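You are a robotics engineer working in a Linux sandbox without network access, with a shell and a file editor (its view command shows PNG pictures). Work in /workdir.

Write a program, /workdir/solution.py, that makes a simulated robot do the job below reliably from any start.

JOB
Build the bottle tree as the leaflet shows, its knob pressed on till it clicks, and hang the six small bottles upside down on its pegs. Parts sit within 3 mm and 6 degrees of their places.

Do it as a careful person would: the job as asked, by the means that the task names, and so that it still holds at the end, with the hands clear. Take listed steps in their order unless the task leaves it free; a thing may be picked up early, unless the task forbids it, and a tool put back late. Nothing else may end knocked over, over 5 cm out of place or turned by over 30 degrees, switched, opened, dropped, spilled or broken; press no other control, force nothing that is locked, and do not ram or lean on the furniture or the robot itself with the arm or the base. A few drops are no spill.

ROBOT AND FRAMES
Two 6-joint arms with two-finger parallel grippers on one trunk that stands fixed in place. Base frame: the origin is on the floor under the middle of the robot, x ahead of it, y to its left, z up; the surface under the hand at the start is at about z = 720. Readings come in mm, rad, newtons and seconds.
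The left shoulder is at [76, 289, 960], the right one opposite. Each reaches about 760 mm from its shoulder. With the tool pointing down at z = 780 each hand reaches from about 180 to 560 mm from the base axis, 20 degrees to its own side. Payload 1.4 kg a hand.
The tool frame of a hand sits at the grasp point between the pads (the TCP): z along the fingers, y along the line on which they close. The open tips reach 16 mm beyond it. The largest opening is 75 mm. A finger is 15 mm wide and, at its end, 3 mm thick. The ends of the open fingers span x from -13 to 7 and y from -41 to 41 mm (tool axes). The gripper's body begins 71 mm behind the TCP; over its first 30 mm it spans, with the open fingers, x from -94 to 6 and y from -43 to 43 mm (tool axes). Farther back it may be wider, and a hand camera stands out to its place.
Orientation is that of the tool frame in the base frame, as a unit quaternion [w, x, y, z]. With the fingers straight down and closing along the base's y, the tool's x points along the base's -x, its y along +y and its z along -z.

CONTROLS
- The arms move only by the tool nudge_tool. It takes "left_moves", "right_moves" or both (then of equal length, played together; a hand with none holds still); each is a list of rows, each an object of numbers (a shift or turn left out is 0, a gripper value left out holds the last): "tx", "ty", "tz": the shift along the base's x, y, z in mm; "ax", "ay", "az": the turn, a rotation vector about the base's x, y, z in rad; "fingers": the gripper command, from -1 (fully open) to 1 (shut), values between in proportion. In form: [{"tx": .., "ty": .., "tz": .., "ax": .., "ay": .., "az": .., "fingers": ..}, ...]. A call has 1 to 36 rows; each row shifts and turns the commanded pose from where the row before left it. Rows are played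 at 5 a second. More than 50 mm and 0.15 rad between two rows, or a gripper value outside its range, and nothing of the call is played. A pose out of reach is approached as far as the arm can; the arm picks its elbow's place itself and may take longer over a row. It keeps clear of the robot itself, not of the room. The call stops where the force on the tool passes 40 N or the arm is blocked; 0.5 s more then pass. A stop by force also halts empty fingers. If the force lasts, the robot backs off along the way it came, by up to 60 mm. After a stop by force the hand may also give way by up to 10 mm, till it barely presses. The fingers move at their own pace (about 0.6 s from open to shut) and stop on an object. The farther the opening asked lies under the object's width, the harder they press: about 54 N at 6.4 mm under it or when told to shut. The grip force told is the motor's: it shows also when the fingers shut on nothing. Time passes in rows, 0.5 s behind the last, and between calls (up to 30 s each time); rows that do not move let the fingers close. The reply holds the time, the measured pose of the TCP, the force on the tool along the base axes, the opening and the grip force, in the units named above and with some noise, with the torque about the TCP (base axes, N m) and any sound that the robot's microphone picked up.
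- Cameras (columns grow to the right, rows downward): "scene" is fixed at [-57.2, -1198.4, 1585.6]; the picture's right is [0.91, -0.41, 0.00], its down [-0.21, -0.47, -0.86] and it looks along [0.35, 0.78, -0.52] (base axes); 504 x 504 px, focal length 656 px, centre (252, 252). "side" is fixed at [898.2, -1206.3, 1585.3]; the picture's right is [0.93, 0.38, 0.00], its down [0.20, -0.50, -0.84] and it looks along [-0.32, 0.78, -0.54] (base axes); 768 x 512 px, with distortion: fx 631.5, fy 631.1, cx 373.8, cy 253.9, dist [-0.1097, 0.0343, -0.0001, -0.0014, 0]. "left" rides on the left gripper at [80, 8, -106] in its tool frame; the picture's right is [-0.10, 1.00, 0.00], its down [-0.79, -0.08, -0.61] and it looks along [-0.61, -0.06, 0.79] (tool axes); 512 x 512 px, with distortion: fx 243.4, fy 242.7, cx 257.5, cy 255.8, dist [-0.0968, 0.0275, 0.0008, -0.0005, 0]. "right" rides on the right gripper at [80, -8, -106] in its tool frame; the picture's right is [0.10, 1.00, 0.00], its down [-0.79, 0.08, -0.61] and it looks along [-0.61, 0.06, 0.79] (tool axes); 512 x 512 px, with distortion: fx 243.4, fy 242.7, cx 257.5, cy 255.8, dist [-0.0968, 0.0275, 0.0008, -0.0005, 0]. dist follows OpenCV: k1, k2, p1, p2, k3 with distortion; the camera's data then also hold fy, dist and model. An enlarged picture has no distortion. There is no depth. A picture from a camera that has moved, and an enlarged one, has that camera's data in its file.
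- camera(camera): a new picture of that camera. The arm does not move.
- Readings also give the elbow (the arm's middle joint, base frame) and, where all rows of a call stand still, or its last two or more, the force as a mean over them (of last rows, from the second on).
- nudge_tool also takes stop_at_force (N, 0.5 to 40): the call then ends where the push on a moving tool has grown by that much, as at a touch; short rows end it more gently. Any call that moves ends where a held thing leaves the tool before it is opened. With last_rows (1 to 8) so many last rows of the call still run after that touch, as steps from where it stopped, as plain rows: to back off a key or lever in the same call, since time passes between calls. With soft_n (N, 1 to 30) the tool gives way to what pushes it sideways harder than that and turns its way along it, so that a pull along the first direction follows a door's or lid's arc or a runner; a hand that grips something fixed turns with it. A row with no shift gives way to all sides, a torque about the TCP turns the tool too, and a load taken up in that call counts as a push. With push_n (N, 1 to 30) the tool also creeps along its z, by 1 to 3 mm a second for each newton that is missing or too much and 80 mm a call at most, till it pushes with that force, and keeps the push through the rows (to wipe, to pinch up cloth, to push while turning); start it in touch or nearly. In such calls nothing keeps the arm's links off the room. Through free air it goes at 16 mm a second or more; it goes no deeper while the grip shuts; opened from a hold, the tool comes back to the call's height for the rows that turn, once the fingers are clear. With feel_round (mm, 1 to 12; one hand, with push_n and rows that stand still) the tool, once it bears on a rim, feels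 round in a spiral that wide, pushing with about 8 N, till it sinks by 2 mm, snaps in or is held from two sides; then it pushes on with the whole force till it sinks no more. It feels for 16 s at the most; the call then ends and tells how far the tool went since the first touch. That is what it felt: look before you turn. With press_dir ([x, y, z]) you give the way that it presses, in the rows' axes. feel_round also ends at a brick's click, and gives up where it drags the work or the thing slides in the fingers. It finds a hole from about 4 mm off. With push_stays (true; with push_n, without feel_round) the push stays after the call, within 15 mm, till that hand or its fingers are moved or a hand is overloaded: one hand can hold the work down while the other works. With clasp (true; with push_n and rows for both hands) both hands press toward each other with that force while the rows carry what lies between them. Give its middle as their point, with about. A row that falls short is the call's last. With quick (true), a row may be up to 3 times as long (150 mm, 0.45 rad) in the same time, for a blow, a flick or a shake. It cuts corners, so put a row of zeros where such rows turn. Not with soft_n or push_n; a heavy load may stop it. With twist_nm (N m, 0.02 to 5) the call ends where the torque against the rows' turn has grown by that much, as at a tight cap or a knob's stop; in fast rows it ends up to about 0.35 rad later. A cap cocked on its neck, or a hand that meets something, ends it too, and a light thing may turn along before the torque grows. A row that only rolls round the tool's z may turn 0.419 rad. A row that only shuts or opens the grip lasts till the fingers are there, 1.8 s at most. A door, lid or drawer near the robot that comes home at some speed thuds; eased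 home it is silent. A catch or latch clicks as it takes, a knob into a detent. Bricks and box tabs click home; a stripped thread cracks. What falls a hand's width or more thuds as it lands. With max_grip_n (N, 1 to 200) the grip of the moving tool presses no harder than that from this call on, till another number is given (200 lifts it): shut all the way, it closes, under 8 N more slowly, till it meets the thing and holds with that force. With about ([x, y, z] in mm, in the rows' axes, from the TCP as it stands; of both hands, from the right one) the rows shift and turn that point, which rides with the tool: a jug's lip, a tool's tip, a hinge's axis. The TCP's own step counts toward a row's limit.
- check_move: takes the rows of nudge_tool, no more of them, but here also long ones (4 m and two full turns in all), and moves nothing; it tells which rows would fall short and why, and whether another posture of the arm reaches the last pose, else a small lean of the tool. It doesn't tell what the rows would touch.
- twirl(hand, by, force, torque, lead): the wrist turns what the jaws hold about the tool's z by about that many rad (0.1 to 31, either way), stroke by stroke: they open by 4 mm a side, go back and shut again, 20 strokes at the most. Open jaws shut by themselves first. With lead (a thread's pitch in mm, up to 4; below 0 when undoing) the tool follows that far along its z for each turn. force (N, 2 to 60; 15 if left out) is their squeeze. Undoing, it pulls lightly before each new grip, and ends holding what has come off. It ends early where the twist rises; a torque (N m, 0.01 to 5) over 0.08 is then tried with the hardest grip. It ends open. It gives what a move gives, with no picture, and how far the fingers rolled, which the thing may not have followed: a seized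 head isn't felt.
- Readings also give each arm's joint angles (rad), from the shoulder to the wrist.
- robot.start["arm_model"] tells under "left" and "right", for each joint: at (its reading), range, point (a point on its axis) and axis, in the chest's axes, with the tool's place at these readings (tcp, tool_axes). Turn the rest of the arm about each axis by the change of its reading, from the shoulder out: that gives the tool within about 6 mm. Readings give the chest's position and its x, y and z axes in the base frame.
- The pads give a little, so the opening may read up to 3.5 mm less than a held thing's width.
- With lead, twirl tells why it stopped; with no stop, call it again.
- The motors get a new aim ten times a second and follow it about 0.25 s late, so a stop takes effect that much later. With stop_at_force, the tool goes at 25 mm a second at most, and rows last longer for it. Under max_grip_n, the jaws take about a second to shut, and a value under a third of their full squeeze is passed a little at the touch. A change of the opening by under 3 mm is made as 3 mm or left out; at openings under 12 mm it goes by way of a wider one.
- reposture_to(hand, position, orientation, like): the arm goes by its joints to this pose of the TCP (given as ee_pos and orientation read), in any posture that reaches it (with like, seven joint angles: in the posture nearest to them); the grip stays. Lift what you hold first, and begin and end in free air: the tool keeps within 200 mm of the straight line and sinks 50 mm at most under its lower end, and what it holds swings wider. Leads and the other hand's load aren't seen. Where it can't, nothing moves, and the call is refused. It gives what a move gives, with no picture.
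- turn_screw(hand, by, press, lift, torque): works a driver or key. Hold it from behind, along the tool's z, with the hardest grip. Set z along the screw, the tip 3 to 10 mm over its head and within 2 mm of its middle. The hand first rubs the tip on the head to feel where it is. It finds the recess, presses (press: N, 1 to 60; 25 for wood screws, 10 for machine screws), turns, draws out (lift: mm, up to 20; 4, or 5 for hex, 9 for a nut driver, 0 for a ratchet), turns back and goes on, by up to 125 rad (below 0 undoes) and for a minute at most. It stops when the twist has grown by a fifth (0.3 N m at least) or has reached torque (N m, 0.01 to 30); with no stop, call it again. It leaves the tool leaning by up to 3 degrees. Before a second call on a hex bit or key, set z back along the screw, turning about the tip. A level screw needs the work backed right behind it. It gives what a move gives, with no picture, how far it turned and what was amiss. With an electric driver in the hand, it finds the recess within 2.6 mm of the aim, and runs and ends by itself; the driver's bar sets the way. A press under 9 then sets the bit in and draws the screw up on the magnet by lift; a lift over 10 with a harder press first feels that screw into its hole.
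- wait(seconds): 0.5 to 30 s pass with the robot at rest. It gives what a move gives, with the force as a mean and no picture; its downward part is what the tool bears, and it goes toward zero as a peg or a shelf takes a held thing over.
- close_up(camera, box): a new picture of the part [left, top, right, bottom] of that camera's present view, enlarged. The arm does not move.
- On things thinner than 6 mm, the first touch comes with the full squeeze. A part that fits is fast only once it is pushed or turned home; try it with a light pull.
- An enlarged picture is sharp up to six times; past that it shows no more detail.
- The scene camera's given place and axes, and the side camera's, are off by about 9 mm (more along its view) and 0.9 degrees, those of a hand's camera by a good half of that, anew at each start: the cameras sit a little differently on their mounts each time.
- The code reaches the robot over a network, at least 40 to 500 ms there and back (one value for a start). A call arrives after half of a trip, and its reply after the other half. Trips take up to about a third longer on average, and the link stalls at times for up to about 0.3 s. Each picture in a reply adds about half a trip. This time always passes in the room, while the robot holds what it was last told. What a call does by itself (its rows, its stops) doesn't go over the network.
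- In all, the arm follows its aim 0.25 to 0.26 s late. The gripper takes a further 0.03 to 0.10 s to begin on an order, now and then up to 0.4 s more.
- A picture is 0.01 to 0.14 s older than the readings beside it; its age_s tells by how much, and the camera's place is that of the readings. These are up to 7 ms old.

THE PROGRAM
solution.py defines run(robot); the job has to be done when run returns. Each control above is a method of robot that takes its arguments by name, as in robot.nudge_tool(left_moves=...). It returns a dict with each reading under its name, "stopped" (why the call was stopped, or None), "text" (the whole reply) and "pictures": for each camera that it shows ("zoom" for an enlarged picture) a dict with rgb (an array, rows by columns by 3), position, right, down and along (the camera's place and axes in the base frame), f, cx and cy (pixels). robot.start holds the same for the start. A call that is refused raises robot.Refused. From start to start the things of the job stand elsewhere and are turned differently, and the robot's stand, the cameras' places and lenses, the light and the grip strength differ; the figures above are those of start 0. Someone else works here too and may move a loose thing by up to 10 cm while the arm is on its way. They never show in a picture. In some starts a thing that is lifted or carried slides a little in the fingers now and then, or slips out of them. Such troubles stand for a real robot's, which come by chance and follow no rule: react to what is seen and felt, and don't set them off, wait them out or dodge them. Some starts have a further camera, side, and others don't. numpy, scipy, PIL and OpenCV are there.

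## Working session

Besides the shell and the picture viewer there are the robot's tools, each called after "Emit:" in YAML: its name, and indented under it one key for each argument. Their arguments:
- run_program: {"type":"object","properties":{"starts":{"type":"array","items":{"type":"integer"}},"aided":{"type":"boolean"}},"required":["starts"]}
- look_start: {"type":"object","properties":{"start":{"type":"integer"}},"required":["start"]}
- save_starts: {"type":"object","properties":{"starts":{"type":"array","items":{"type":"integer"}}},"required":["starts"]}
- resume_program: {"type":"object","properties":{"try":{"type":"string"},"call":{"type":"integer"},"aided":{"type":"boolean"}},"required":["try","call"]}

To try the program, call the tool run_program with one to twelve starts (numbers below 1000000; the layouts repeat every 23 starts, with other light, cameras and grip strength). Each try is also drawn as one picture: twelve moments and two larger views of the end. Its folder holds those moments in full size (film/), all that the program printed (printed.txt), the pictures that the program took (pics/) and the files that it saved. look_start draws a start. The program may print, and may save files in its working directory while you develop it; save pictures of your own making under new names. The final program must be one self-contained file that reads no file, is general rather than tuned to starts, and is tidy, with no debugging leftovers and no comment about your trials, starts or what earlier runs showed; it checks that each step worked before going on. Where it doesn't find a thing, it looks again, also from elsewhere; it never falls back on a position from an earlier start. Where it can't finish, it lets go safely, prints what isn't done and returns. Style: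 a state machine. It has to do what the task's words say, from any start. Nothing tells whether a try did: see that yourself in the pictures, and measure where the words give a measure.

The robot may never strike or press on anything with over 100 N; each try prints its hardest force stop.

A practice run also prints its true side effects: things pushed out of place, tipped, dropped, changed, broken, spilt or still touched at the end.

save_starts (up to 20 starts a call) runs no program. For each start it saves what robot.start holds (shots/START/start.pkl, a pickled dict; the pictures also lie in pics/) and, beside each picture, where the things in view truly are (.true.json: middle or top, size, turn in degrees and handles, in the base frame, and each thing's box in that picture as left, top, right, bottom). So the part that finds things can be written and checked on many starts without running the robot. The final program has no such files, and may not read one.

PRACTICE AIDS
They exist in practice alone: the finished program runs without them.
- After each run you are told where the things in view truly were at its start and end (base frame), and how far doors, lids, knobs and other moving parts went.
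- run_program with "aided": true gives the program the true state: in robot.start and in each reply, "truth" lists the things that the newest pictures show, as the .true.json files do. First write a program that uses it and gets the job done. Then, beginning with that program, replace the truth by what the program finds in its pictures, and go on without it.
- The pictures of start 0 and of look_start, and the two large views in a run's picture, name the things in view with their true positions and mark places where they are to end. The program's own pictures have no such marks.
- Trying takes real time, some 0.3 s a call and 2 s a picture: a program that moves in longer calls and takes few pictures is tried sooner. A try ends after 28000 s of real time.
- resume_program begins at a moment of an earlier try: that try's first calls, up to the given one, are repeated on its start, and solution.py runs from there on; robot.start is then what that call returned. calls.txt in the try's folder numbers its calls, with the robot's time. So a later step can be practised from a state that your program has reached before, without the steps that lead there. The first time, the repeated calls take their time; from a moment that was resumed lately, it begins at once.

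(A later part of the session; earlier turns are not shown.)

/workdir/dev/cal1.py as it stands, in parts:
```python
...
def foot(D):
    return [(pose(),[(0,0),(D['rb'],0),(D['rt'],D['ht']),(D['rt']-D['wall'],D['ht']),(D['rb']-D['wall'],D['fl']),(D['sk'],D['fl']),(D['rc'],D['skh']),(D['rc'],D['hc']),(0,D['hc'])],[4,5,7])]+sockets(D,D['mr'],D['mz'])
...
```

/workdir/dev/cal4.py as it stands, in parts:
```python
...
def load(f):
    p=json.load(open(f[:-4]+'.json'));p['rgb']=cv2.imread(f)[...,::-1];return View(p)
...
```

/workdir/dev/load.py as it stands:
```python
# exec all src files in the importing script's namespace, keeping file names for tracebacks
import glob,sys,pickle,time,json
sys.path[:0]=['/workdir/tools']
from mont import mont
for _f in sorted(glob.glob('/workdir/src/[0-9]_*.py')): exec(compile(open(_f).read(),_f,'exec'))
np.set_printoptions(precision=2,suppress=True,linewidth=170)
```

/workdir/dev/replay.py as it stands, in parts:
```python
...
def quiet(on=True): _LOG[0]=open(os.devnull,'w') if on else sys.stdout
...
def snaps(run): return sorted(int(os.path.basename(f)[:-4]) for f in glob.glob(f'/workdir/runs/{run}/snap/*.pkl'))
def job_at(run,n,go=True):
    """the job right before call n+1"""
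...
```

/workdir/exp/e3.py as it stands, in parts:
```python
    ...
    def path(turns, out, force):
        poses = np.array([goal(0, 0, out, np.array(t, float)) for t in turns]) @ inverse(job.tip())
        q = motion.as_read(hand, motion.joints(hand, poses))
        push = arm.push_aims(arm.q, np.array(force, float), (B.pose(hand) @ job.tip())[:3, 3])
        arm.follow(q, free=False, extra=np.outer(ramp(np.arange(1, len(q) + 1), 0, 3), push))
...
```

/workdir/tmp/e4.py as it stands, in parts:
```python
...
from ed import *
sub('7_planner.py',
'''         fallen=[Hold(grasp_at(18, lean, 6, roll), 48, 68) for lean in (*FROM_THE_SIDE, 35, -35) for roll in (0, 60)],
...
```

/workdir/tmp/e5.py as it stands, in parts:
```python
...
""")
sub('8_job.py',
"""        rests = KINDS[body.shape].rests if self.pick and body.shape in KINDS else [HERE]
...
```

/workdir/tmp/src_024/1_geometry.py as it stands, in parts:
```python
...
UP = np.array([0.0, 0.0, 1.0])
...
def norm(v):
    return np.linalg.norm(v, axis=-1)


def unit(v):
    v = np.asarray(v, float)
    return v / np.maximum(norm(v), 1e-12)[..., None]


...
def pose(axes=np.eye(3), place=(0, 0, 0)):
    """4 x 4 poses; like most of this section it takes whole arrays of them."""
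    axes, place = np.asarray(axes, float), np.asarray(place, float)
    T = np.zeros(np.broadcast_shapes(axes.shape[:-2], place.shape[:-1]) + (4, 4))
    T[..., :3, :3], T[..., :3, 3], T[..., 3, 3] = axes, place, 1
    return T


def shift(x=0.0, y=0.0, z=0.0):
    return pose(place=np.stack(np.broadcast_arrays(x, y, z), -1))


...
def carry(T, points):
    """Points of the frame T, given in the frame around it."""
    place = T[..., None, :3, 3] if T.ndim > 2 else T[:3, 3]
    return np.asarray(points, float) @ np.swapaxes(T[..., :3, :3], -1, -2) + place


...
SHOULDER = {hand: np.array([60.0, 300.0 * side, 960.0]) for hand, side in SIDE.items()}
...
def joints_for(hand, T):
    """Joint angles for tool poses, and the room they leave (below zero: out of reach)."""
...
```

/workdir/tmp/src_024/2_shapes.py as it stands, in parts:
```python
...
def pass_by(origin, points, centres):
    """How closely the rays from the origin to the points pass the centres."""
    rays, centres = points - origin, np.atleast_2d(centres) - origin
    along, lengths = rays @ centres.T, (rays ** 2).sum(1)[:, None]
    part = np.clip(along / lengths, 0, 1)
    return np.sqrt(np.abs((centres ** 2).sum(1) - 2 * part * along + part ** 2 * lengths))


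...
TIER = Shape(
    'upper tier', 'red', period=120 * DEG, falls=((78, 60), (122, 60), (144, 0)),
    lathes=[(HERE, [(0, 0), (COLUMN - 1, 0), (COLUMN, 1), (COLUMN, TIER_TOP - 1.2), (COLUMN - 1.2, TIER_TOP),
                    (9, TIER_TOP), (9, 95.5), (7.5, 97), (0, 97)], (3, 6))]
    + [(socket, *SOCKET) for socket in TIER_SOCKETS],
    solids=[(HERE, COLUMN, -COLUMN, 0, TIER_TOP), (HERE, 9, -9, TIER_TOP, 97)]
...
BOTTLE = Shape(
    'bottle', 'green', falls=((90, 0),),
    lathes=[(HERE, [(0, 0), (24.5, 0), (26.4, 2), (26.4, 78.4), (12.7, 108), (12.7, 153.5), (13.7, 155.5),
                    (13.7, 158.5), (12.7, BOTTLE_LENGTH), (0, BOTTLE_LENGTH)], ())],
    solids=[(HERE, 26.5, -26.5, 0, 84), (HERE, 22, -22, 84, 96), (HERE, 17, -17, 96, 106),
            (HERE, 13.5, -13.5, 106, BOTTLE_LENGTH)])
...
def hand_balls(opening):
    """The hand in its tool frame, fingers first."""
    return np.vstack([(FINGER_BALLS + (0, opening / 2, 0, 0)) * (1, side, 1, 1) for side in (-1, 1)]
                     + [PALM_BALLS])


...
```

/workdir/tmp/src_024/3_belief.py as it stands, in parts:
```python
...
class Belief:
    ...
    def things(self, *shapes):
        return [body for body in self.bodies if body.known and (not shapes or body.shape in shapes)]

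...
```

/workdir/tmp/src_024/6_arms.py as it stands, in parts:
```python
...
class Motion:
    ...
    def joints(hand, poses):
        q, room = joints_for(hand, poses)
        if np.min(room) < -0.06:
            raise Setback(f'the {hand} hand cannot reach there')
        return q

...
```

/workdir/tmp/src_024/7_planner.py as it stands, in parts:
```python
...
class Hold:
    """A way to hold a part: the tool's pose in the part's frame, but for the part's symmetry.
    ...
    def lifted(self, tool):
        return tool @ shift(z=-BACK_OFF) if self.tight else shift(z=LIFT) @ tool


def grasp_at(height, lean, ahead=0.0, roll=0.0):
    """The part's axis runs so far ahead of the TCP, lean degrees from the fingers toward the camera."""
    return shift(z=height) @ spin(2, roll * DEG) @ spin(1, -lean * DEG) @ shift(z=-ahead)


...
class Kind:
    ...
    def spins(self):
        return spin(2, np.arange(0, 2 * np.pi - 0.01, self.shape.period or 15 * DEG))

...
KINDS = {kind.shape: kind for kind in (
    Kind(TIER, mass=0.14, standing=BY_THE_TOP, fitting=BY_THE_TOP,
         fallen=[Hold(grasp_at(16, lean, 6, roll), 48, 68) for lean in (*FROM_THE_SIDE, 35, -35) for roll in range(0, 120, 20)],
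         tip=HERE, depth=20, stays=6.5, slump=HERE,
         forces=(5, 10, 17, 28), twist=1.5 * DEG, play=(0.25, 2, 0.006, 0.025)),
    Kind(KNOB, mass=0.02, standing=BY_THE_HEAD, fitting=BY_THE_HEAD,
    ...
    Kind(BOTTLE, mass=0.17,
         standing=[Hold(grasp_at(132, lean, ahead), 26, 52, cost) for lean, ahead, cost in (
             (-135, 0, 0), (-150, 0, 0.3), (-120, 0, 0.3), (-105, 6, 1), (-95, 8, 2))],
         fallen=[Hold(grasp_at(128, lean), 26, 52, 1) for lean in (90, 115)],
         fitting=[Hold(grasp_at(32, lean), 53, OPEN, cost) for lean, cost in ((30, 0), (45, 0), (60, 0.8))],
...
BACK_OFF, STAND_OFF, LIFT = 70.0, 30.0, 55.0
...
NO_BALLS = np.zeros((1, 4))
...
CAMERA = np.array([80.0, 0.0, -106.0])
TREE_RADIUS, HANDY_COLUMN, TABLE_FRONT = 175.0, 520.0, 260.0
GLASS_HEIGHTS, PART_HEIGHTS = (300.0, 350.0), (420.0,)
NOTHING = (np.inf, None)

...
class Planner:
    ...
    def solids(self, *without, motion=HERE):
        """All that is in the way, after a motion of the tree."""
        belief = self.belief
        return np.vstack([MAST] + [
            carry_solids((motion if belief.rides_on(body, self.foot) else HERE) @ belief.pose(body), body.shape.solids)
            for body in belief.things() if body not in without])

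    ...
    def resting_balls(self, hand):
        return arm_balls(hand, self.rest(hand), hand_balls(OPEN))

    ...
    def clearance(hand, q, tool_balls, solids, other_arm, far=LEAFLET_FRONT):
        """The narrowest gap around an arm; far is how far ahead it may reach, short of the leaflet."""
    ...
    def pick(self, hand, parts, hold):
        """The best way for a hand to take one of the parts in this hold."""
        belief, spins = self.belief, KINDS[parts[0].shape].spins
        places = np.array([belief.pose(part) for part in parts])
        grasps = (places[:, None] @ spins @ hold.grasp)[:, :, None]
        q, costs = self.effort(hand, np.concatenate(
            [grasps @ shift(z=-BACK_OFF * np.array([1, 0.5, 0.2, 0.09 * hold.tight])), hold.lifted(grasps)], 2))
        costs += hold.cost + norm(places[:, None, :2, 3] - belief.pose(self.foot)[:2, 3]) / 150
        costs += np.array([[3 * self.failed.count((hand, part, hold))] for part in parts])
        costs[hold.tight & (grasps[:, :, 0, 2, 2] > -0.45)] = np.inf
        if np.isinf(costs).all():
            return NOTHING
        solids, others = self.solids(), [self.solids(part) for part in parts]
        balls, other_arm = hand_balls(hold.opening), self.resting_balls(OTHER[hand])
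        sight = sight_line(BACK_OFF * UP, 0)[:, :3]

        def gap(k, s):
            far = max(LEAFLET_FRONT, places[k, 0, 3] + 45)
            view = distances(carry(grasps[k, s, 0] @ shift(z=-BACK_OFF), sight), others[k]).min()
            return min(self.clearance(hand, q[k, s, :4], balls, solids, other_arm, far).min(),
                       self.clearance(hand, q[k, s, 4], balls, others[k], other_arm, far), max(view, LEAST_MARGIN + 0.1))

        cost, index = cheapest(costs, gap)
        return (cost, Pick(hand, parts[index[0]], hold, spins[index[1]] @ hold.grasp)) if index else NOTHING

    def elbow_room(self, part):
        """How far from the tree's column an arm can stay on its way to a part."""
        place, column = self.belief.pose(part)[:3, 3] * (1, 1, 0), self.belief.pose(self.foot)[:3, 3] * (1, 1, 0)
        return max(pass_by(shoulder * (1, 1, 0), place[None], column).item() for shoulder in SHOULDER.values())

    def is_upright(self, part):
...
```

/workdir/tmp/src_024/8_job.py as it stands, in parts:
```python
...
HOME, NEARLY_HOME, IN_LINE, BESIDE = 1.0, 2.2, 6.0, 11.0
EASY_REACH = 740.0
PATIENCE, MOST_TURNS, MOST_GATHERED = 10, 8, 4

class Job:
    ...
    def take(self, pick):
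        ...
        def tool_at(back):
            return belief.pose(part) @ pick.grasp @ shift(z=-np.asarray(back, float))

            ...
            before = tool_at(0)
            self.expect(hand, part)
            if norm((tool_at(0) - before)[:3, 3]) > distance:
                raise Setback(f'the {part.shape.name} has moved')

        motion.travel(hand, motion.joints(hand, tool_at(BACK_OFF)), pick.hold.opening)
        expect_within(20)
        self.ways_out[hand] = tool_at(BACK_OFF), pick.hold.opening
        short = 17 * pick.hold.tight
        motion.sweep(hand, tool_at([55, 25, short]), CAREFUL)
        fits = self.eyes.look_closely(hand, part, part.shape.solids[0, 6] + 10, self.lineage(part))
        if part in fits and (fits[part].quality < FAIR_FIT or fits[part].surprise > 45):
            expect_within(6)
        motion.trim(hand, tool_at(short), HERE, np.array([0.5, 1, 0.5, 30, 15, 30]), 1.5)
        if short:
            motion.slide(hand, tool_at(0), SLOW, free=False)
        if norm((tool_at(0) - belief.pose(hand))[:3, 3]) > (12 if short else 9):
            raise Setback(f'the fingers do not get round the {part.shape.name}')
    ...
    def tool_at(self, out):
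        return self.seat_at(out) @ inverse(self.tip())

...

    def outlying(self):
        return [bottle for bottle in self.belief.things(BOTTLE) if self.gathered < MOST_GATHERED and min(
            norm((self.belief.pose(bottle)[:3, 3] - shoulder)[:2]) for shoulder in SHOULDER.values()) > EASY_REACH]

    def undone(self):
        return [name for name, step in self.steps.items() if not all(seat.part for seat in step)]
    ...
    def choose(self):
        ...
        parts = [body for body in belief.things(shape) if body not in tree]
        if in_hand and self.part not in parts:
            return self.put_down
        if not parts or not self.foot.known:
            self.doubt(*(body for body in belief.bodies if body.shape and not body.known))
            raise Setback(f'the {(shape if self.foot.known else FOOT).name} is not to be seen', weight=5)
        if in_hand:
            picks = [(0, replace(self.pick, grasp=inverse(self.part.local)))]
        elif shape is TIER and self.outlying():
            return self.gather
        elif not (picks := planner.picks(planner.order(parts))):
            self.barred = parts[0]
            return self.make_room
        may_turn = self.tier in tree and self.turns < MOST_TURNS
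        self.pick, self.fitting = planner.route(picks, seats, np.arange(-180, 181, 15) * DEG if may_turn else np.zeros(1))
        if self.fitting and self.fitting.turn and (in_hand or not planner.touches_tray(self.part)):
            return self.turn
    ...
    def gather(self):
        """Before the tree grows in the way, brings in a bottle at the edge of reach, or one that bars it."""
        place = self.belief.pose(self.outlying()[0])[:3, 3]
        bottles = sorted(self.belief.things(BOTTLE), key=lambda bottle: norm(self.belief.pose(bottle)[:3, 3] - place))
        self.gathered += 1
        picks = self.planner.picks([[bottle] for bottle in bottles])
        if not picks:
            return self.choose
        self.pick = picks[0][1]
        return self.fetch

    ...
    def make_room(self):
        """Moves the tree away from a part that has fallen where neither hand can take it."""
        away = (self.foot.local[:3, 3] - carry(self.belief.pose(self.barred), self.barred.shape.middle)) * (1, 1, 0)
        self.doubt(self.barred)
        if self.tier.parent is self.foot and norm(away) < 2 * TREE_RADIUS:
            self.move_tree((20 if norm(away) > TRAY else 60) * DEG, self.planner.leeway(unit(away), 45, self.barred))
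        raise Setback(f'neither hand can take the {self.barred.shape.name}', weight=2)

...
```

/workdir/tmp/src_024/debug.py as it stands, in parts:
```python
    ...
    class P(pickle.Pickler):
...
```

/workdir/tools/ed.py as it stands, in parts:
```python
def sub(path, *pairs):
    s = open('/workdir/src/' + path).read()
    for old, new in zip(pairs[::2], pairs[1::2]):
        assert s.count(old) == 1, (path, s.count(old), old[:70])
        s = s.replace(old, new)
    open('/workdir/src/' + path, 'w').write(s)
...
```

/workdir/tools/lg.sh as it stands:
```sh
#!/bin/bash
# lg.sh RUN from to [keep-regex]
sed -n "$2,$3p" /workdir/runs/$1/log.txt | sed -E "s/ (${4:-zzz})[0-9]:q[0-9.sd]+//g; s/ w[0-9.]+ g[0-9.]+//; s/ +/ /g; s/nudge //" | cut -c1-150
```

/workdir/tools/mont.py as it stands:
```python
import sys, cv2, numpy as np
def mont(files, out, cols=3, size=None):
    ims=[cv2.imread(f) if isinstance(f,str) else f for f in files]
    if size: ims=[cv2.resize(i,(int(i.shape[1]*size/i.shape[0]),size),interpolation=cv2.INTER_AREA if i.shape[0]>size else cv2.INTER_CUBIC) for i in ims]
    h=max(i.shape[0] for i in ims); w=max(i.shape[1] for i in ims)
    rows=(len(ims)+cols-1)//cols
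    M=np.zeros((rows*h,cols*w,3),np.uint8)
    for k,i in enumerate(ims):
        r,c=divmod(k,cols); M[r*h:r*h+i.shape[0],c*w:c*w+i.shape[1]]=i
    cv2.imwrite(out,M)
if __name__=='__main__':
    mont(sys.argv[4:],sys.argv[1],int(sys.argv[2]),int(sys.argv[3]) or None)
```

```bash
cd /workdir/dev && export OMP_NUM_THREADS=1 OPENBLAS_NUM_THREADS=1 && cat > t_far.py <<'E'
from replay import *
quiet()
for n in (15,33,81,max(snaps('024_start197'))):
    J,_=job_at('024_start197',n,go=False);B,P=J.belief,J.planner
    b=max(J.bottles,key=lambda b:B.pose(b)[0,3]);print(n,B.pose(b)[:3,3],B.errors['right'][:6]*1000)
    k=KINDS[BOTTLE]
    for name,holds in (('st',k.standing),('x',[Hold(grasp_at(h,l,a),26,52) for h,l,a in ((145,-95,8),(145,-105,8),(145,-112,8),(132,-112,8),(120,-105,8))])):
      for hold in holds:
        grasps=(B.pose(b)@k.spins@hold.grasp)[:,None]
        poses=np.concatenate([grasps@shift(z=-BACK_OFF*np.array([1,.5,.2,0])),hold.lifted(grasps)],1)
        q,room=joints_for('right',poses);s=room.min(1).argmax()
        s=np.argmin(np.abs(q[:,3,4])+10*(np.abs(q[:,3,0])>1)+np.abs(q[:,3,5])+np.abs(q[:,3,3])/5)
        print('  ',name,'room',(room[s]*100).round(),q[s,3],P.clearance('right',q[s],hand_balls(52),P.solids(b),P.resting_balls('left'),900))
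E
python t_far.py; cd ..; python - <<'E'
import pickle
d=pickle.load(open('shots/13/start.pkl','rb'))
print([(j['range']) for j in d['arm_model']['right']['joints']] if 'joints' in d['arm_model']['right'] else d['arm_model']['right'])
E
```

```text
15 [ 833.  -213.3  719.9] [ 10.7 -43.3  19.2 -75.9  -3.   39.3]
   st room [-25. -25. -25. -25. -25.] [ 0.1  1.4 -1.3  0.7 -0.1  0.1] [ -5.1  -7.3  -8.7  -9.9 -10.1]
   st room [-25. -25. -25. -25. -25.] [ 0.1  1.4 -1.3  1.  -0.1  0.1] [36.8 26.8 15.6  9.  32.1]
   st room [-25. -25. -25. -25. -25.] [ 0.1  1.5 -1.3  0.4 -0.1  0.1] [19.8  5.8 -1.  -2.8 23.9]
   st room [ 64.  27. -25. -25. -25.] [ 0.1  1.6 -1.3  0.  -0.1  0. ] [ 5.  -6.4 -9.4 -9.3 12.7]
   st room [ 77.  47.  19. -25. -17.] [ 0.1  1.7 -1.3 -0.2 -0.1  0. ] [  4.1 -17.5 -14.7 -26.9 -16.9]
   x room [ 79.  48.  21. -25. -25.] [ 0.1  1.6 -1.3 -0.2 -0.1  0. ] [  4.1 -13.5 -14.7 -27.7 -15. ]
   x room [ 65.  29. -25. -25. -25.] [ 0.1  1.5 -1.3  0.  -0.1  0. ] [ 9.1  7.1  0.5 -1.2 14.2]
   x room [ 44. -17. -25. -25. -25.] [ 0.1  1.5 -1.3  0.2 -0.1  0.1] [20.  19.7 11.5  5.6 24.1]
   x room [ 46.  -9. -25. -25. -25.] [ 0.1  1.5 -1.3  0.2 -0.1  0.1] [ 9.9  7.9 -1.  -6.7 21.1]
   x room [ 66.  29. -25. -25. -25.] [ 0.1  1.6 -1.3 -0.  -0.1  0. ] [  4.8 -17.9 -10.6  -9.5  11.7]
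33 [ 835.9 -211.7  719.8] [  8.8 -47.9   6.2 -81.4  -0.2  33.2]
   st room [-25. -25. -25. -25. -25.] [ 0.1  1.4 -1.3  0.7 -0.1  0.1] [33.3 27.1 23.5 21.2 32.1]
   st room [-25. -25. -25. -25. -25.] [ 0.1  1.4 -1.3  1.  -0.1  0.1] [37.4 31.1 27.4 25.  34.8]
   st room [-25. -25. -25. -25. -25.] [ 0.1  1.5 -1.3  0.4 -0.1  0.1] [23.2 18.  15.1 13.3 25.4]
   st room [ 61.  22. -25. -25. -25.] [ 0.1  1.6 -1.3  0.  -0.1  0. ] [52.5 33.2  2.5  1.6 14.8]
   st room [ 76.  44.  14. -25. -25.] [ 0.1  1.7 -1.3 -0.2 -0.1  0. ] [20.3 34.8 15.8  0.   5.1]
   x room [ 77.  45.  15. -25. -25.] [ 0.1  1.6 -1.3 -0.2 -0.1  0. ] [32.3 38.7 20.3  0.2  8.3]
   x room [ 62.  24. -25. -25. -25.] [ 0.1  1.5 -1.3  0.  -0.1  0. ] [63.2 38.2  5.8  4.8 18.1]
   x room [ 41. -25. -25. -25. -25.] [ 0.1  1.5 -1.3  0.2 -0.1  0.1] [59.1 15.  12.7 11.2 23.9]
   x room [ 43. -25. -25. -25. -25.] [ 0.1  1.5 -1.3  0.2 -0.1  0.1] [57.1 11.8  9.5  8.1 20.9]
   x room [ 63.  25. -25. -25. -25.] [ 0.1  1.6 -1.3 -0.  -0.1  0. ] [40.9 32.3  0.4  0.5 12.1]
81 [ 837.9 -212.1  719.6] [ 13.1 -40.8  11.8 -86.   -7.5  41.3]
   st room [-25. -25. -25. -25. -25.] [ 0.1  1.4 -1.3  0.7 -0.1  0.1] [33.2 27.  23.4 21.1 31.9]
   st room [-25. -25. -25. -25. -25.] [ 0.1  1.4 -1.3  1.  -0.1  0.1] [37.3 31.  27.3 24.9 34.7]
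   st room [-25. -25. -25. -25. -25.] [ 0.1  1.5 -1.3  0.4 -0.1  0.1] [23.1 17.9 15.  13.2 25.3]
   st room [ 59.  18. -25. -25. -25.] [ 0.1  1.6 -1.3  0.  -0.1  0. ] [52.3 31.2  2.4  1.5 14.7]
   st room [ 75.  42.  10. -25. -25.] [ 0.1  1.7 -1.3 -0.2 -0.1  0. ] [20.  33.4 13.3  0.   5. ]
   x room [ 76.  43.  12. -25. -25.] [ 0.1  1.6 -1.3 -0.2 -0.1  0. ] [32.  37.4 17.8  0.3  8.3]
   x room [ 61.  21. -25. -25. -25.] [ 0.1  1.5 -1.3  0.  -0.1  0. ] [62.1 36.2  5.8  4.8 18. ]
   x room [ 39. -25. -25. -25. -25.] [ 0.1  1.5 -1.3  0.2 -0.1  0.1] [57.8 14.9 12.6 11.1 23.8]
   x room [ 41. -25. -25. -25. -25.] [ 0.1  1.5 -1.3  0.2 -0.1  0.1] [55.7 11.7  9.4  8.  20.8]
   x room [ 61.  22. -25. -25. -25.] [ 0.1  1.6 -1.3 -0.  -0.1  0. ] [40.7 30.3  0.4  0.5 12. ]
867 [ 840.1 -197.1  719.1] [ 35.8 -19.7  11.5 -97.3 -10.4  46.3]
   st room [-25. -25. -25. -25. -25.] [ 0.1  1.4 -1.3  0.7  0.1 -0.1] [ -6.5 -10.7 -11.7 -11.7 -10.2]
   st room [-25. -25. -25. -25. -25.] [ 0.1  1.4 -1.3  1.   0.1 -0.1] [ -6.3 -12.  -14.  -14.6 -10.4]
   st room [-25. -25. -25. -25. -25.] [ 0.1  1.5 -1.3  0.4  0.1 -0.1] [ -5.7  -6.2  -5.7  -5.4 -10.2]
   st room [ 54.   8. -25. -25. -25.] [ 0.1  1.6 -1.3  0.   0.2 -0. ] [25.9 -5.4 -4.4 -5.3 -4.2]
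   st room [ 71.  36.  -4. -25. -25.] [ 0.2  1.7 -1.3 -0.2 -0.2  0. ] [ -0.7 -27.8 -22.3 -21.2 -24.6]
   x room [ 71.  37.  -1. -25. -25.] [ 0.2  1.6 -1.3 -0.2 -0.2  0. ] [ -3.8 -24.1 -21.4 -22.5 -23.6]
   x room [ 56.  12. -25. -25. -25.] [ 0.1  1.5 -1.3  0.   0.2 -0. ] [32.9 -4.  -4.2 -5.3 -5.9]
   x room [ 32. -25. -25. -25. -25.] [ 0.1  1.5 -1.3  0.2  0.1 -0.1] [22.9 -2.7 -2.6 -4.1 -8.6]
   x room [ 34. -25. -25. -25. -25.] [ 0.1  1.5 -1.3  0.2  0.1 -0.1] [19.9 -1.4 -4.  -5.5 -7.9]
   x room [ 57.  13. -25. -25. -25.] [ 0.1  1.6 -1.3  0.   0.2 -0. ] [17.2 -5.2 -3.6 -4.4 -2.7]
{'at': [0.16476, 0.08447, 0.0, 1.61286, 1.4467, 1.56521, 0.15638], 'range': [[-2.58309, 3.01942], [-1.53589, 2.05949], [0.0, 0.0], [0.03491, 3.05433], [-1.53589, 1.53589], [0.03491, 3.10669], [-2.05949, 2.05949]], 'point': [[60.0, -300.0, -40.9], [79.7, -296.7, 0.0], [79.7, -296.7, 0.0], [101.7, -293.0, 263.1], [348.9, -251.9, 291.7], [387.7, -245.5, 217.6], [348.6, -251.8, 182.4]], 'axis': [[0.0, 0.0, 1.0], [-0.1641, 0.9864, 0.0], [0.0, 0.0, 0.0], [-0.1641, 0.9864, 0.0], [-0.1641, 0.9864, 0.0], [-0.9864, -0.1641, 0.0024], [-0.0033, 0.0051, -1.0]], 'slides': [False, False, False, False, False, False, False], 'tcp': [304.2, -251.5, 51.5], 'tool_axes': [[-1.0, -0.0085, 0.0032], [-0.0085, 1.0, 0.0051], [-0.0033, 0.0051, -1.0]]}
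```

```bash
cd /workdir/dev && export OMP_NUM_THREADS=1 OPENBLAS_NUM_THREADS=1 && cat ../src/3_belief.py && cat > t_bias.py <<'E'
from replay import *
from summ import things
quiet()
for run,ns in (('024_start197',(15,33,81,400)),('024_start189',(15,60,400)),('023_start176',(15,60,400)),('023_start182',(15,60,400))):
  T=things(int(run.split('start')[1])%23);C=np.array([t['centre'][:2] for t in T if 'peg' not in t['name'] and 'tier' not in t['name']])
  for n in ns:
    n=max(s for s in snaps(run) if s<=n)
    J,_=job_at(run,n,go=False);B=J.belief;o=[]
    for b in [J.foot,J.knob,*J.bottles]:
        p=B.pose(b)[:2,3];c=C[norm(C-p).argmin()]
        if b.parent is None and norm(c-p)<40: s=(60,300*np.sign(c[1]));o.append((norm(c-s),norm(p-s)-norm(c-s)))
    print(run,n,' '.join('%.0f:%+.0f'%x for x in sorted(o)),(B.errors['right'][:6]*1000).round(),(B.errors['left'][:6]*1000).round())
E
python t_bias.py
```

```text
# --------------------------------------------------------------------------------------- belief

@dataclass(frozen=True)
class Posture:
    """An arm as read: joint angles, the way each joint last went, opening in mm and load in kg."""
    q: np.ndarray
    sense: np.ndarray
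    opening: float
    load: float = 0.0


@dataclass(eq=False)
class Body:
    """A thing or a camera. Its pose is local to its parent: the room (None), a hand or a body."""
    shape: Shape
    local: np.ndarray
    parent: object
    slot: slice
    known: bool = False
    misses: int = 0


JOINT_OFFSET = [0.04] * 6
JOINT_SAG = [1e-5, 0.003, 0.003, 0.005, 0.004, 0.004]
JOINT_LASH = [0.002, 0.0007, 0.0007, 0.0007, 0.0015, 0.0015]
JOINT_SLACK = np.array([0.0015, 0.0015, 0.0015, 0.002, 0.0025, 0.0025])


class Belief:
    """Kalman filter over the errors of the joints and the poses of all bodies.

    A joint's error is an offset, a sag under its torque, a backlash and a slack that is
    forgotten as the arm moves on. A body's error is a small step in its own frame.
    """

    def __init__(self, postures):
        self.cov = np.zeros((0, 0))
        self.bodies = []
        self.errors = {hand: np.zeros(24) for hand in SIDE}
        self.slots = {hand: self.grow(spread(JOINT_OFFSET, JOINT_SAG, JOINT_LASH, JOINT_SLACK))
                      for hand in SIDE}
        self.postures = dict(postures)
        self.terms, self.joints, self.tools = {}, {}, {}
        self.visit(postures)

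    def grow(self, cov):
        first = len(self.cov)
        self.cov = block_diag(self.cov, cov) if first else cov
        return slice(first, len(self.cov))

    def add(self, shape, local, cov, parent=None):
        self.bodies.append(Body(shape, local, parent, self.grow(cov)))
        return self.bodies[-1]

    def things(self, *shapes):
        return [body for body in self.bodies if body.known and (not shapes or body.shape in shapes)]

    @staticmethod
    def error_terms(hand, posture):
        torques = gravity_torques(hand, posture.q, posture.load)
        return np.hstack([np.eye(6), np.diag(torques), np.diag(posture.sense), np.eye(6)])

    def visit(self, postures):
        """The arms now stand like this."""
        for hand, posture in postures.items():
            moved, end = np.abs(posture.q - self.postures[hand].q), self.slots[hand].stop
            kept = np.exp(-moved / 0.3 - moved.max())
            self.errors[hand][-6:] *= kept
            self.forget(slice(end - 6, end), kept, JOINT_SLACK)
            self.terms[hand] = self.error_terms(hand, posture)
        self.postures = dict(postures)
        self.correct(np.zeros(len(self.cov)))

    def forget(self, slot, kept, sigmas):
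        self.cov[slot] *= kept[:, None]
        self.cov[:, slot] *= kept
        self.cov[slot, slot] += np.diag(1 - kept ** 2) * spread(sigmas)

    def correct(self, change):
        for hand in SIDE:
            self.errors[hand] += change[self.slots[hand]]
            self.joints[hand] = self.postures[hand].q + self.terms[hand] @ self.errors[hand]
            self.tools[hand] = tool_pose(hand, self.joints[hand])
        if self.bodies and change.any():
            steps = pose_of_step(np.array([change[body.slot] for body in self.bodies]))
            for body, step in zip(self.bodies, steps):
                body.local = body.local @ step

    def pose(self, node):
        if isinstance(node, Body):
            return self.pose(node.parent) @ node.local
        return self.tools[node] if node else HERE

    def motion(self, node):
        """How the errors move a node, as small steps in the base frame."""
        if isinstance(node, Body):
            motion = self.motion(node.parent)
            motion[:, node.slot] = adjoint(self.pose(node))
            return motion
        motion = np.zeros((6, len(self.cov)))
        if node:
            motion[:, self.slots[node]] = joint_steps(node, self.joints[node]) @ self.terms[node]
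        return motion

    def relation(self, frame, node):
        """The pose of a node in the frame of another, and how the errors change it."""
        T = self.pose(node)
        return inverse(self.pose(frame)) @ T, adjoint(inverse(T)) @ (self.motion(node) - self.motion(frame))

    def doubt(self, frame, node):
        effect = self.relation(frame, node)[1]
        return effect @ self.cov @ effect.T

    def fuse(self, frame, node, T, information, pull=np.zeros(6)):
        """Takes in a measure of node in frame, whose cost is a parabola in the step from T."""
        total = np.zeros(len(self.cov))
        for _ in range(3):
            now, effect = self.relation(frame, node)
            shared = self.cov @ effect.T
            gain = shared @ np.linalg.inv(np.eye(6) + information @ effect @ shared)
            change = gain @ (pull - information @ (step_of_pose(inverse(T) @ now) - effect @ total))
            self.correct(change - total)
            total = change
        self.cov -= gain @ information @ shared.T
        self.cov = (self.cov + self.cov.T) / 2

    def loosen(self, body, cov):
        self.cov[body.slot, body.slot] += cov

    def rattle(self, body, middle, sigmas):
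        """A body with play around a middle pose has been touched."""
        kept = np.full(6, 0.85)
        body.local = middle @ pose_of_step(kept * step_of_pose(inverse(middle) @ body.local))
        self.forget(body.slot, kept, sigmas)

    def attach(self, body, parent):
        """The body stays where it is and moves with a new parent from now on."""
        body.local, effect = self.relation(parent, body)
        body.parent = parent
        self.cov[body.slot] = effect @ self.cov
        self.cov[:, body.slot] = self.cov @ effect.T

    def put(self, body, parent, local, cov):
        """Forgets where the body was."""
        body.parent, body.local, body.known, body.misses = parent, local, True, 0
        self.cov[body.slot] = 0
        self.cov[:, body.slot] = 0
        self.loosen(body, cov)

    def rides_on(self, body, node):
        return body is node or body.parent == node or (isinstance(body.parent, Body)
                                                       and self.rides_on(body.parent, node))

    def riders(self, node):
        return [body for body in self.things() if self.rides_on(body, node)]

    def held(self, hand):
        return next((body for body in self.things() if body.parent == hand), None)
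024_start197 15 355:+11 357:+12 447:+10 458:+12 557:-1 622:+13 655:+12 765:+12 [ 11. -43.  19. -76.  -3.  39.] [ 23.  20.   1.  43. -34. -41.]
024_start197 33 355:+13 357:+15 447:+13 458:+15 557:+1 622:+14 765:+15 [  9. -48.   6. -81.  -0.  33.] [ 25.  26.  -3.  43. -33. -42.]
024_start197 81 355:+15 357:+17 447:+16 557:+3 622:+17 765:+17 [ 13. -41.  12. -86.  -8.  41.] [ 26.  33.  -8.  41. -34. -41.]
024_start197 375 355:+18 357:+20 447:+14 622:+20 765:+21 [ 31. -26.  12. -98.  -9.  45.] [ 56.  13. -52.  31. -43. -18.]
024_start189 15 383:-7 384:-7 471:-2 493:-6 515:-7 636:-5 643:-6 756:-3 [ -2. -11.   5.  29. -27.  33.] [ -7. -22.  18.  20. -21.  -1.]
024_start189 59 383:-5 384:-3 471:-0 493:-4 515:-5 636:-3 643:-4 [ -2. -17.   6.  20. -26.  35.] [ -2. -11.  -8.  19. -21.   4.]
024_start189 397 383:-4 471:-3 493:-3 636:-2 [ -2. -11.  -1.  17. -27.  31.] [  2.   3. -15.  13. -24.  11.]
023_start176 15 361:+0 389:-0 462:+1 499:+2 544:+1 597:+1 682:+2 723:+3 [  2. -22.  -6. -12. -22.  54.] [ -7. -16.  -2. -10.  17. -12.]
023_start176 56 361:+3 389:+2 462:+3 499:+4 544:+4 597:+6 682:+4 723:+5 [ -3. -11. -14. -15. -21.  53.] [-12. -20.   9. -25.  23. -18.]
023_start176 396 361:+7 462:+9 499:+9 544:-6 682:+9 723:+9 [ 14.  -4. -20. -31. -30.  59.] [ -2. -18.  12. -31.  24. -19.]
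023_start182 15 341:+3 342:+4 448:+3 451:+5 544:+1 565:-4 592:+4 686:+3 [ 20. -20.  -1. -15. -29. -29.] [  5. -18.   1.  15.  11. -52.]
023_start182 57 341:+4 342:+5 448:+5 451:+6 544:+4 592:+5 686:+5 [ 22. -19.  -7. -17. -30. -24.] [  6. -10. -11.   8.   7. -47.]
023_start182 395 341:+7 342:+8 451:+9 544:-9 686:+8 [ 24.  -4.  -2. -30. -31. -28.] [  9.  -6.  -4.   3.  12. -49.]
```

```bash
cd /workdir && export OMP_NUM_THREADS=1 OPENBLAS_NUM_THREADS=1 && grep -n "def pass_by" -A8 src/*.py && python - <<'E'
import sys; sys.path.insert(0,'tools')
from ed import *
sub('7_planner.py','''         standing=[Hold(grasp_at(132, lean, ahead), 26, 52, cost) for lean, ahead, cost in (
             (-135, 0, 0), (-150, 0, 0.3), (-120, 0, 0.3), (-105, 6, 1), (-95, 8, 2))],
''','''         standing=[Hold(grasp_at(*grasp), 26, 52, cost) for *grasp, cost in (
             (132, -135, 0, 0), (132, -150, 0, 0.3), (132, -120, 0, 0.3), (132, -105, 6, 1), (132, -95, 8, 2),
             (143, -93, 11, 5))],
''','''TREE_RADIUS, HANDY_COLUMN, TABLE_FRONT = 175.0, 520.0, 260.0
''','''TREE_RADIUS, HANDY_COLUMN, TABLE_FRONT = 175.0, 520.0, 260.0
EASY_REACH, FULL_REACH, REACH_DOUBT = 735.0, 777.0, 30.0
''','''        """The best way for a hand to take one of the parts in this hold."""
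        belief, spins = self.belief, KINDS[parts[0].shape].spins
        places = np.array([belief.pose(part) for part in parts])
''','''        """The best way for a hand to take one of the parts in this hold.

        A part that seems just out of reach from afar is worth a closer look, so it counts as just in reach.
        """
        belief, spins = self.belief, KINDS[parts[0].shape].spins
        places = np.array([belief.pose(part) for part in parts])
        out = (places[:, :3, 3] - SHOULDER[hand]) * LEVEL
        places[:, :3, 3] -= unit(out) * (norm(out)[:, None] - FULL_REACH).clip(0, REACH_DOUBT)
''','''        place, column = self.belief.pose(part)[:3, 3] * (1, 1, 0), self.belief.pose(self.foot)[:3, 3] * (1, 1, 0)
        return max(pass_by(shoulder * (1, 1, 0), place[None], column).item() for shoulder in SHOULDER.values())
''','''        return max(pass_by(shoulder * LEVEL, self.spot(part)[None], self.spot(self.foot)).item()
                   for shoulder in SHOULDER.values())

    def outlying(self):
        """A bottle at the edge of reach, if there is one, and then those that the arm has to pass over."""
        bottles = self.belief.things(BOTTLE)
        for spot in map(self.spot, bottles):
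            shoulder = LEVEL * SHOULDER['left' if spot[1] > 0 else 'right']
            if norm(spot - shoulder) > EASY_REACH:
                passed = [bottle for bottle in bottles if pass_by(shoulder, spot[None], self.spot(bottle)) < 85]
                return sorted(passed, key=lambda bottle: norm(self.spot(bottle) - spot))
        return []
''','''    def elbow_room(self, part):''','''    def spot(self, body):
        """Where the middle of a thing is, seen from above."""
        return carry(self.belief.pose(body), body.shape.middle * UP) * LEVEL

    def elbow_room(self, part):''')
sub('8_job.py','''EASY_REACH = 740.0
''','','''    def outlying(self):
        return [bottle for bottle in self.belief.things(BOTTLE) if self.gathered < MOST_GATHERED and min(
            norm((self.belief.pose(bottle)[:3, 3] - shoulder)[:2]) for shoulder in SHOULDER.values()) > EASY_REACH]

''','','''shape is TIER and self.outlying():''','''shape is TIER and self.gathered < MOST_GATHERED and planner.outlying():''',
'''        place = self.belief.pose(self.outlying()[0])[:3, 3]
        bottles = sorted(self.belief.things(BOTTLE), key=lambda bottle: norm(self.belief.pose(bottle)[:3, 3] - place))
        self.gathered += 1
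        picks = self.planner.picks([[bottle] for bottle in bottles])
''','''        self.gathered += 1
        picks = self.planner.picks([[bottle] for bottle in self.planner.outlying()])
''','''        short = 17 * pick.hold.tight
''','''        short = 17 * (pick.hold.tight or joints_for(hand, tool_at(0))[1] < 0.15)
''','''        away = (self.foot.local[:3, 3] - carry(self.belief.pose(self.barred), self.barred.shape.middle)) * (1, 1, 0)
''','''        away = self.planner.spot(self.foot) - self.planner.spot(self.barred)
''')
E
grep -n "UP = \|(1, 1, 0)" src/*.py; sed -n 1,30p src/1_geometry.py
```

```text
src/2_shapes.py:13:def pass_by(origin, points, centres):
src/2_shapes.py-14-    """How closely the rays from the origin to the points pass the centres."""
src/2_shapes.py-15-    rays, centres = points - origin, np.atleast_2d(centres) - origin
src/2_shapes.py-16-    along, lengths = rays @ centres.T, (rays ** 2).sum(1)[:, None]
src/2_shapes.py-17-    part = np.clip(along / lengths, 0, 1)
src/2_shapes.py-18-    return np.sqrt(np.abs((centres ** 2).sum(1) - 2 * part * along + part ** 2 * lengths))
src/2_shapes.py-19-
src/2_shapes.py-20-
src/2_shapes.py-21-class Shape:
src/1_geometry.py:20:UP = np.array([0.0, 0.0, 1.0])
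"""Builds the bottle tree as its leaflet shows and hangs the six bottles on its pegs.

The arms and cameras are not where they are read to be, so one Kalman filter holds their errors
together with the poses of all things, and every picture is matched against models of the parts.
A state machine works through the leaflet on top of that. Lengths are in mm, angles in rad.
"""
from dataclasses import dataclass, replace
from functools import lru_cache

import cv2
import numpy as np
from scipy.linalg import block_diag
from scipy.sparse.csgraph import dijkstra
from scipy.spatial import ConvexHull
from scipy.spatial.transform import Rotation

# ------------------------------------------------------------------------------------- geometry

TABLE = 720.0
UP = np.array([0.0, 0.0, 1.0])
DEG = np.pi / 180


def norm(v):
    return np.linalg.norm(v, axis=-1)


def unit(v):
    v = np.asarray(v, float)
    return v / np.maximum(norm(v), 1e-12)[..., None]
```

```bash
cd /workdir && n=$(grep -n "does not go home" runs/024_start197/log.txt | cut -d: -f1); tools/lg.sh 024_start197 $((n-62)) $((n+14)) 'bott|hold|knob' | grep -v "trim\|^ #.* [lr][12] p"
```

```text
 miss [-2.8 1. 22.2 -2.9 -4.8 -0.9] sd [0.9 0.5 0.8]
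== feed @331 t410 cpu49 
 #332 t413 r6 p[ 558.6 -228.9 862.8] F[-12.1 0.4 -0.7]
 miss [ 3.2 -1.9 22.3 -0.9 -0.9 0.7] sd [1.2 0.9 1.1]
== press @332 t413 cpu49 
 press F5.0 rows 20 twist 27
 #333 t418 r23 p[ 561.5 -232.8 857.8] F[-7.9 0.6 4.7]
 miss [ 4.8 -7. 21.7 -0.3 -1.2 0.4] sd [1.2 0.9 1.2]
 #335 look right f613 foot0:q0.96s19d7 tier0:q0.96d7 peg3:q0.89d2
 miss [ 7. -12.7 23.6 0. -0.9 0.1] sd [0.8 0.4 0.7]
 settled peg3 [ 4.4 -2.1 9.2 2.5 6. -0. ]
 #339 look left f1337 foot0:q0.79s10d10 tier0:q0.89d10 peg0:q0.88d10 peg1:q0.92d10 peg3:q0.85d2
 #339 look scene f2662 foot0:q0.81s13d2 tier0:q0.96d2 peg0:q0.92d2 peg1:q1.00d2 peg3:q0.71d3
 #339 look side f3328 foot0:q0.65s9 tier0:q0.72 peg0:q0.88
 #339 look right f600 foot0:q0.04 tier0:q0.01 peg3:q0.72s12
 miss [ 3.9 -8. 30.2 2.6 6.1 0.3] sd [0.5 0.5 0.5]
 press F8.0 rows 20 twist 27
 #340 t427 r24 p[ 548.2 -241.8 857.4] F[ 0.4 -2.6 10.8]
 miss [-2.9 -7.6 33.3 -0.5 -0.5 -0.9] sd [0.8 0.9 1.1]
 #342 look right f622 foot0:q0.92d3 tier0:q0.89d3 peg3:q0.65s12
 miss [-2.8 -8.1 35. 0.1 0.1 -0.9] sd [0.8 0.4 0.6]
 #346 look left f1326 foot0:q0.90d2 tier0:q0.90d3 peg0:q0.83d2 peg1:q0.93d2
 #346 look scene f2662 foot0:q0.79 tier0:q0.97 peg0:q0.96 peg1:q1.00 peg3:q0.19
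 #346 look side f3328 foot0:q0.71s10 tier0:q0.76s10 peg0:q0.91
 #346 look right f616 foot0:q0.92s19 tier0:q0.98 peg3:q0.68s10d2
 miss [-5.1 -6.5 34.7 0.6 0.8 -1. ] sd [0.7 0.4 0.6]
 press F11.0 rows 20 twist 27
 #347 t435 r21 p[ 546.9 -242. 857.2] F[ 3.2 -4.8 13.5]
 miss [-5.4 -7.2 35.1 -0.3 -0.2 -1.5] sd [0.8 0.6 0.8]
 #349 look right f612 foot0:q0.92 tier0:q0.93 peg3:q0.67
 miss [-6.4 -5.7 34.7 0.3 0.7 -1.3] sd [0.9 0.5 0.6]
 #353 look left f1342 foot0:q0.90 tier0:q0.91 peg0:q0.76 peg1:q0.94
 #353 look scene f2662 foot0:q0.81 tier0:q0.96 peg0:q1.00 peg1:q1.00 peg3:q0.28
 #353 look side f3366 foot0:q0.87s9 tier0:q0.77s11 peg0:q0.93
 #353 look right f609 foot0:q0.93 tier0:q0.93 peg3:q0.68
 miss [-7.7 -4.8 34.7 0.6 1.2 -1.4] sd [0.8 0.5 0.6]
 press F14.0 rows 20 twist 27
 #354 t443 r23 p[ 546.7 -241.5 856.3] F[ 2.6 -5.6 17.7]
 miss [-4.7 -5.3 34.7 0.4 -0.5 -0.9] sd [0.9 0.6 0.8]
 #356 look right f595 foot0:q0.95 tier0:q0.95 peg3:q0.70
 miss [-6.1 -4.5 34.6 0.7 0. -0.9] sd [0.9 0.5 0.6]
 settled peg3 [-0.9 0.4 -3.3 -2. -3.8 0.2]
 #360 look left f1342 foot0:q0.90 tier0:q0.90 peg0:q0.83 peg1:q0.95
 #360 look scene f2662 foot0:q0.83 tier0:q0.96 peg0:q1.00 peg1:q1.00 peg3:q0.75
 #360 look side f3366 foot0:q0.86s9 tier0:q0.76s10 peg0:q0.91 peg3:q0.80
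 #360 look right f595 foot0:q0.97 tier0:q0.95 peg3:q0.90s9
 miss [-6.5 -4.3 29.3 -1.5 -3.9 -0.7] sd [0.3 0.3 0.4]
 press F14.0 rows 20 twist 27
 #361 t452 r23 p[ 557.8 -239.3 851.3] F[ 1.9 -4.4 15.1]
 miss [ -1.5 -12.6 28.1 -1.3 -1.1 -0.2] sd [0.7 0.7 0.9]
 #363 look right f571 foot0:q0.97d4 tier0:q0.92d4 peg3:q0.89
 miss [ 0.3 -14.4 29. -1. -1. -0.2] sd [0.7 0.4 0.5]
 #367 look left f1341 foot0:q0.89d3 tier0:q0.92d3 peg0:q0.49d3 peg1:q0.90d3
 #367 look scene f2662 foot0:q0.81 tier0:q0.96 peg0:q1.00 peg1:q1.00 peg3:q0.92s45
 #367 look side f3369 foot0:q0.73 tier0:q0.71s10 peg0:q0.92
 #367 look right f564 foot0:q0.95s46 tier0:q1.00s31 peg3:q0.87d3
 miss [ -1.5 -14.1 29.2 -1.2 -1.1 -0.4] sd [0.8 0.5 0.6]
 !! SETBACK the peg does not go home
== recover @367 t453 cpu55 
 #368 t457 r5 p[ 562.6 -246.9 885.6] F[-12.4 2.9 -1.5]
== choose @368 t457 cpu55 
== approach @368 t457 cpu55 right peg3
 #369 t458 r4 p[ 571.9 -242. 887.5] F[-9.7 1.3 -0.8]
 #370 look right f243 foot0:q0.96s10d8 tier0:q0.86d7 peg3:q0.82d3
 miss [ 8. -4.6 61. -0.4 -0.9 -0.2] sd [0.6 0.3 0.3]
 #371 t461 r7 p[ 554.4 -237.2 869.7] F[10.3 -2.1 -0.6]
 settled peg3 [ 4. -2. -3.6 0.2 0.1 -0.3]
 #375 look left f1337 foot0:q0.20s23 tier0:q0.10 peg0:q0.00 peg1:q0.23 peg3:q0.76s50
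 #375 look scene f2662 foot0:q0.13 tier0:q0.14 peg0:q0.11 peg1:q0.06 peg3:q0.88s9d5
 #375 look side f3369 foot0:q0.05 tier0:q0.20 peg0:q0.00
 #375 look right f611 foot0:q0.88s34d2 tier0:q0.97s25d2 peg3:q0.76
== enter @375 t461 cpu56 
```

```bash
cd /workdir && n=$(grep -n "does not go home" runs/024_start197/log.txt | cut -d: -f1); tools/lg.sh 024_start197 $((n-100)) $((n-62)) 'bott|hold|knob' | tail -34; cd dev; export OMP_NUM_THREADS=1; python - <<'E'
from replay import *
quiet()
for n in (332,368):
    J,_=job_at('024_start197',n,go=False);B=J.belief
    print(B.joints['right'],joints_for('right',B.pose('right'))[1],(B.errors['right']*1000).round(1).reshape(4,6), J.planner.clearance('right',B.joints['right'],hand_balls(15),J.planner.solids(J.part),NO_BALLS))
E
cd ..; python tools/mont.py tmp/m.jpg 3 400 runs/024_start197/ov/{370,372,373,374,375,336}.jpg
```

```text
 #310 t387 r2 p[420.1 128. 806. ] F[-0.1 -0.5 -0.7]
 trim [-0.8 4. 0.6 -0.1 -0.2 -0.5] -> [-0.1 0.4 -0.2 1.5 -0.1 -0.8]
 #311 t388 r1 p[419.9 127.6 805.7] F[-1. -0.8 0.5]
 #312 t390 r7 p[420.1 127.8 858.5] F[-0.5 0. -3.6]
== choose @312 t390 cpu46 
== approach @312 t390 cpu46 right peg3
 #313 t395 r21 p[ 568.3 -248.1 882. ] F[-0.8 0.3 1.2]
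 #314 look right f243 foot0:q0.94s15d9 tier0:q0.85s18d9 peg3:q0.82d3
 miss [ 4.1 -6.4 55.8 0.9 0.2 -0.8] sd [0.7 0.5 0.4]
 #315 t398 r6 p[ 554.7 -238.5 870.9] F[10.9 -2.5 0.2]
 settled peg3 [ 4.9 -2.8 -3.6 -0.1 0.2 -0.6]
 #319 look left f1336 foot0:q0.05 tier0:q0.09 peg0:q0.00 peg1:q0.18 peg3:q0.73s41
 #319 look scene f2662 foot0:q0.10s15 tier0:q0.14 peg0:q0.10 peg1:q0.08s17 peg3:q0.17
 #319 look side f3366 foot0:q0.04 tier0:q0.17s10 peg0:q0.00
 #319 look right f618 foot0:q0.90s40d2 tier0:q0.95s24d2 peg3:q0.75s19d4
== enter @319 t398 cpu48 
 #320 t401 r2 p[ 548.3 -239.2 873.1] F[ 1.1 -0.4 -3.1]
 #321 t402 r2 p[ 546.1 -239.7 874.3] F[ 1. -0.4 0.1]
 trim [ 8.7 -6.5 -0.9 -4. -7.2 -1.2] -> [-0.7 0.7 -2.7 -3.2 -5.5 -0.9]
 #322 look right f671 foot0:q0.92s14 tier0:q0.95s9 peg3:q0.88s24d4
 miss [-3.9 2.5 29.1 -2.8 -5. -1.1] sd [0.7 0.4 0.8]
 #323 t403 r2 p[ 546. -238.8 874.5] F[-8.1 0.7 -1.1]
 #324 t404 r2 p[ 551.2 -240. 876.7] F[-7.5 1.3 0.5]
 #325 t405 r2 p[ 552.2 -240.5 876.6] F[-0.7 -0.4 -0.3]
 #326 t406 r2 p[ 552.3 -240.9 876.7] F[ 1. -0.1 -1.4]
 #327 t407 r2 p[ 552. -241. 876.6] F[ 2.4 0. -1.4]
 #328 t408 r2 p[ 552. -241.3 876.7] F[ 3.7 -1.5 -0.1]
 trim [-3.9 2.5 -5.9 -2.8 -5. -1.1] -> [ 0.8 -0.8 -0.2 -3.7 -5.7 -0.6]
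 #329 look right f656 foot0:q0.96 tier0:q0.91 peg3:q0.92s9
 miss [-0.6 0.1 35.2 -3.5 -5.3 -0.6] sd [0.6 0.4 0.7]
 #330 t410 r5 p[ 547.1 -234.7 865.2] F[10.5 -2.1 0.3]
 miss [-0.5 -1.4 22.5 -3.3 -5.4 -0.9] sd [0.8 0.6 0.9]
 #331 look right f636 foot0:q0.92d2 tier0:q0.97d2 peg3:q0.86
 miss [-2.8 1. 22.2 -2.9 -4.8 -0.9] sd [0.9 0.5 0.8]
[-0.   1.  -0.8  1.   0.6 -0. ] 0.31561627779290213 [[ 31.5 -23.5   4.7 -91.6  -8.   40.5]
 [  0.    1.5  -0.1   4.2   7.6   0.3]
 [ -2.1  -0.4  -0.5  -1.2  -1.5  -1.3]
 [ -0.    0.9   0.3  -0.1  -0.9  -1. ]] 62.47652842869293
[-0.   0.9 -0.6  0.9  0.6  0. ] 0.4628504912600362 [[ 31.3 -24.9  11.3 -98.   -8.8  44.7]
 [  0.    1.6  -0.8   8.8   7.4   0. ]
 [ -1.9  -0.3  -0.5  -0.8  -1.5  -1.4]
 [ -3.4   0.5  -1.1  -1.7  -2.    1.2]] 69.93659992499644[ WARN:0@0.008] global loadsave.cpp:275 findDecoder imread_('runs/024_start197/ov/372.jpg'): can't open/read file: check file path/integrity
[ WARN:0@0.008] global loadsave.cpp:275 findDecoder imread_('runs/024_start197/ov/373.jpg'): can't open/read file: check file path/integrity
[ WARN:0@0.008] global loadsave.cpp:275 findDecoder imread_('runs/024_start197/ov/374.jpg'): can't open/read file: check file path/integrity
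[ WARN:0@0.009] global loadsave.cpp:275 findDecoder imread_('runs/024_start197/ov/336.jpg'): can't open/read file: check file path/integrity
Traceback (most recent call last):
  File "/workdir/tools/mont.py", line 12, in <module>
    mont(sys.argv[4:],sys.argv[1],int(sys.argv[2]),int(sys.argv[3]) or None)
    ~~~~^^^^^^^^^^^^^^^^^^^^^^^^^^^^^^^^^^^^^^^^^^^^^^^^^^^^^^^^^^^^^^^^^^^^
  File "/workdir/tools/mont.py", line 4, in mont
    if size: ims=[cv2.resize(i,(int(i.shape[1]*size/i.shape[0]),size),interpolation=cv2.INTER_AREA if i.shape[0]>size else cv2.INTER_CUBIC) for i in ims]
                                    ^^^^^^^
AttributeError: 'NoneType' object has no attribute 'shape'
```

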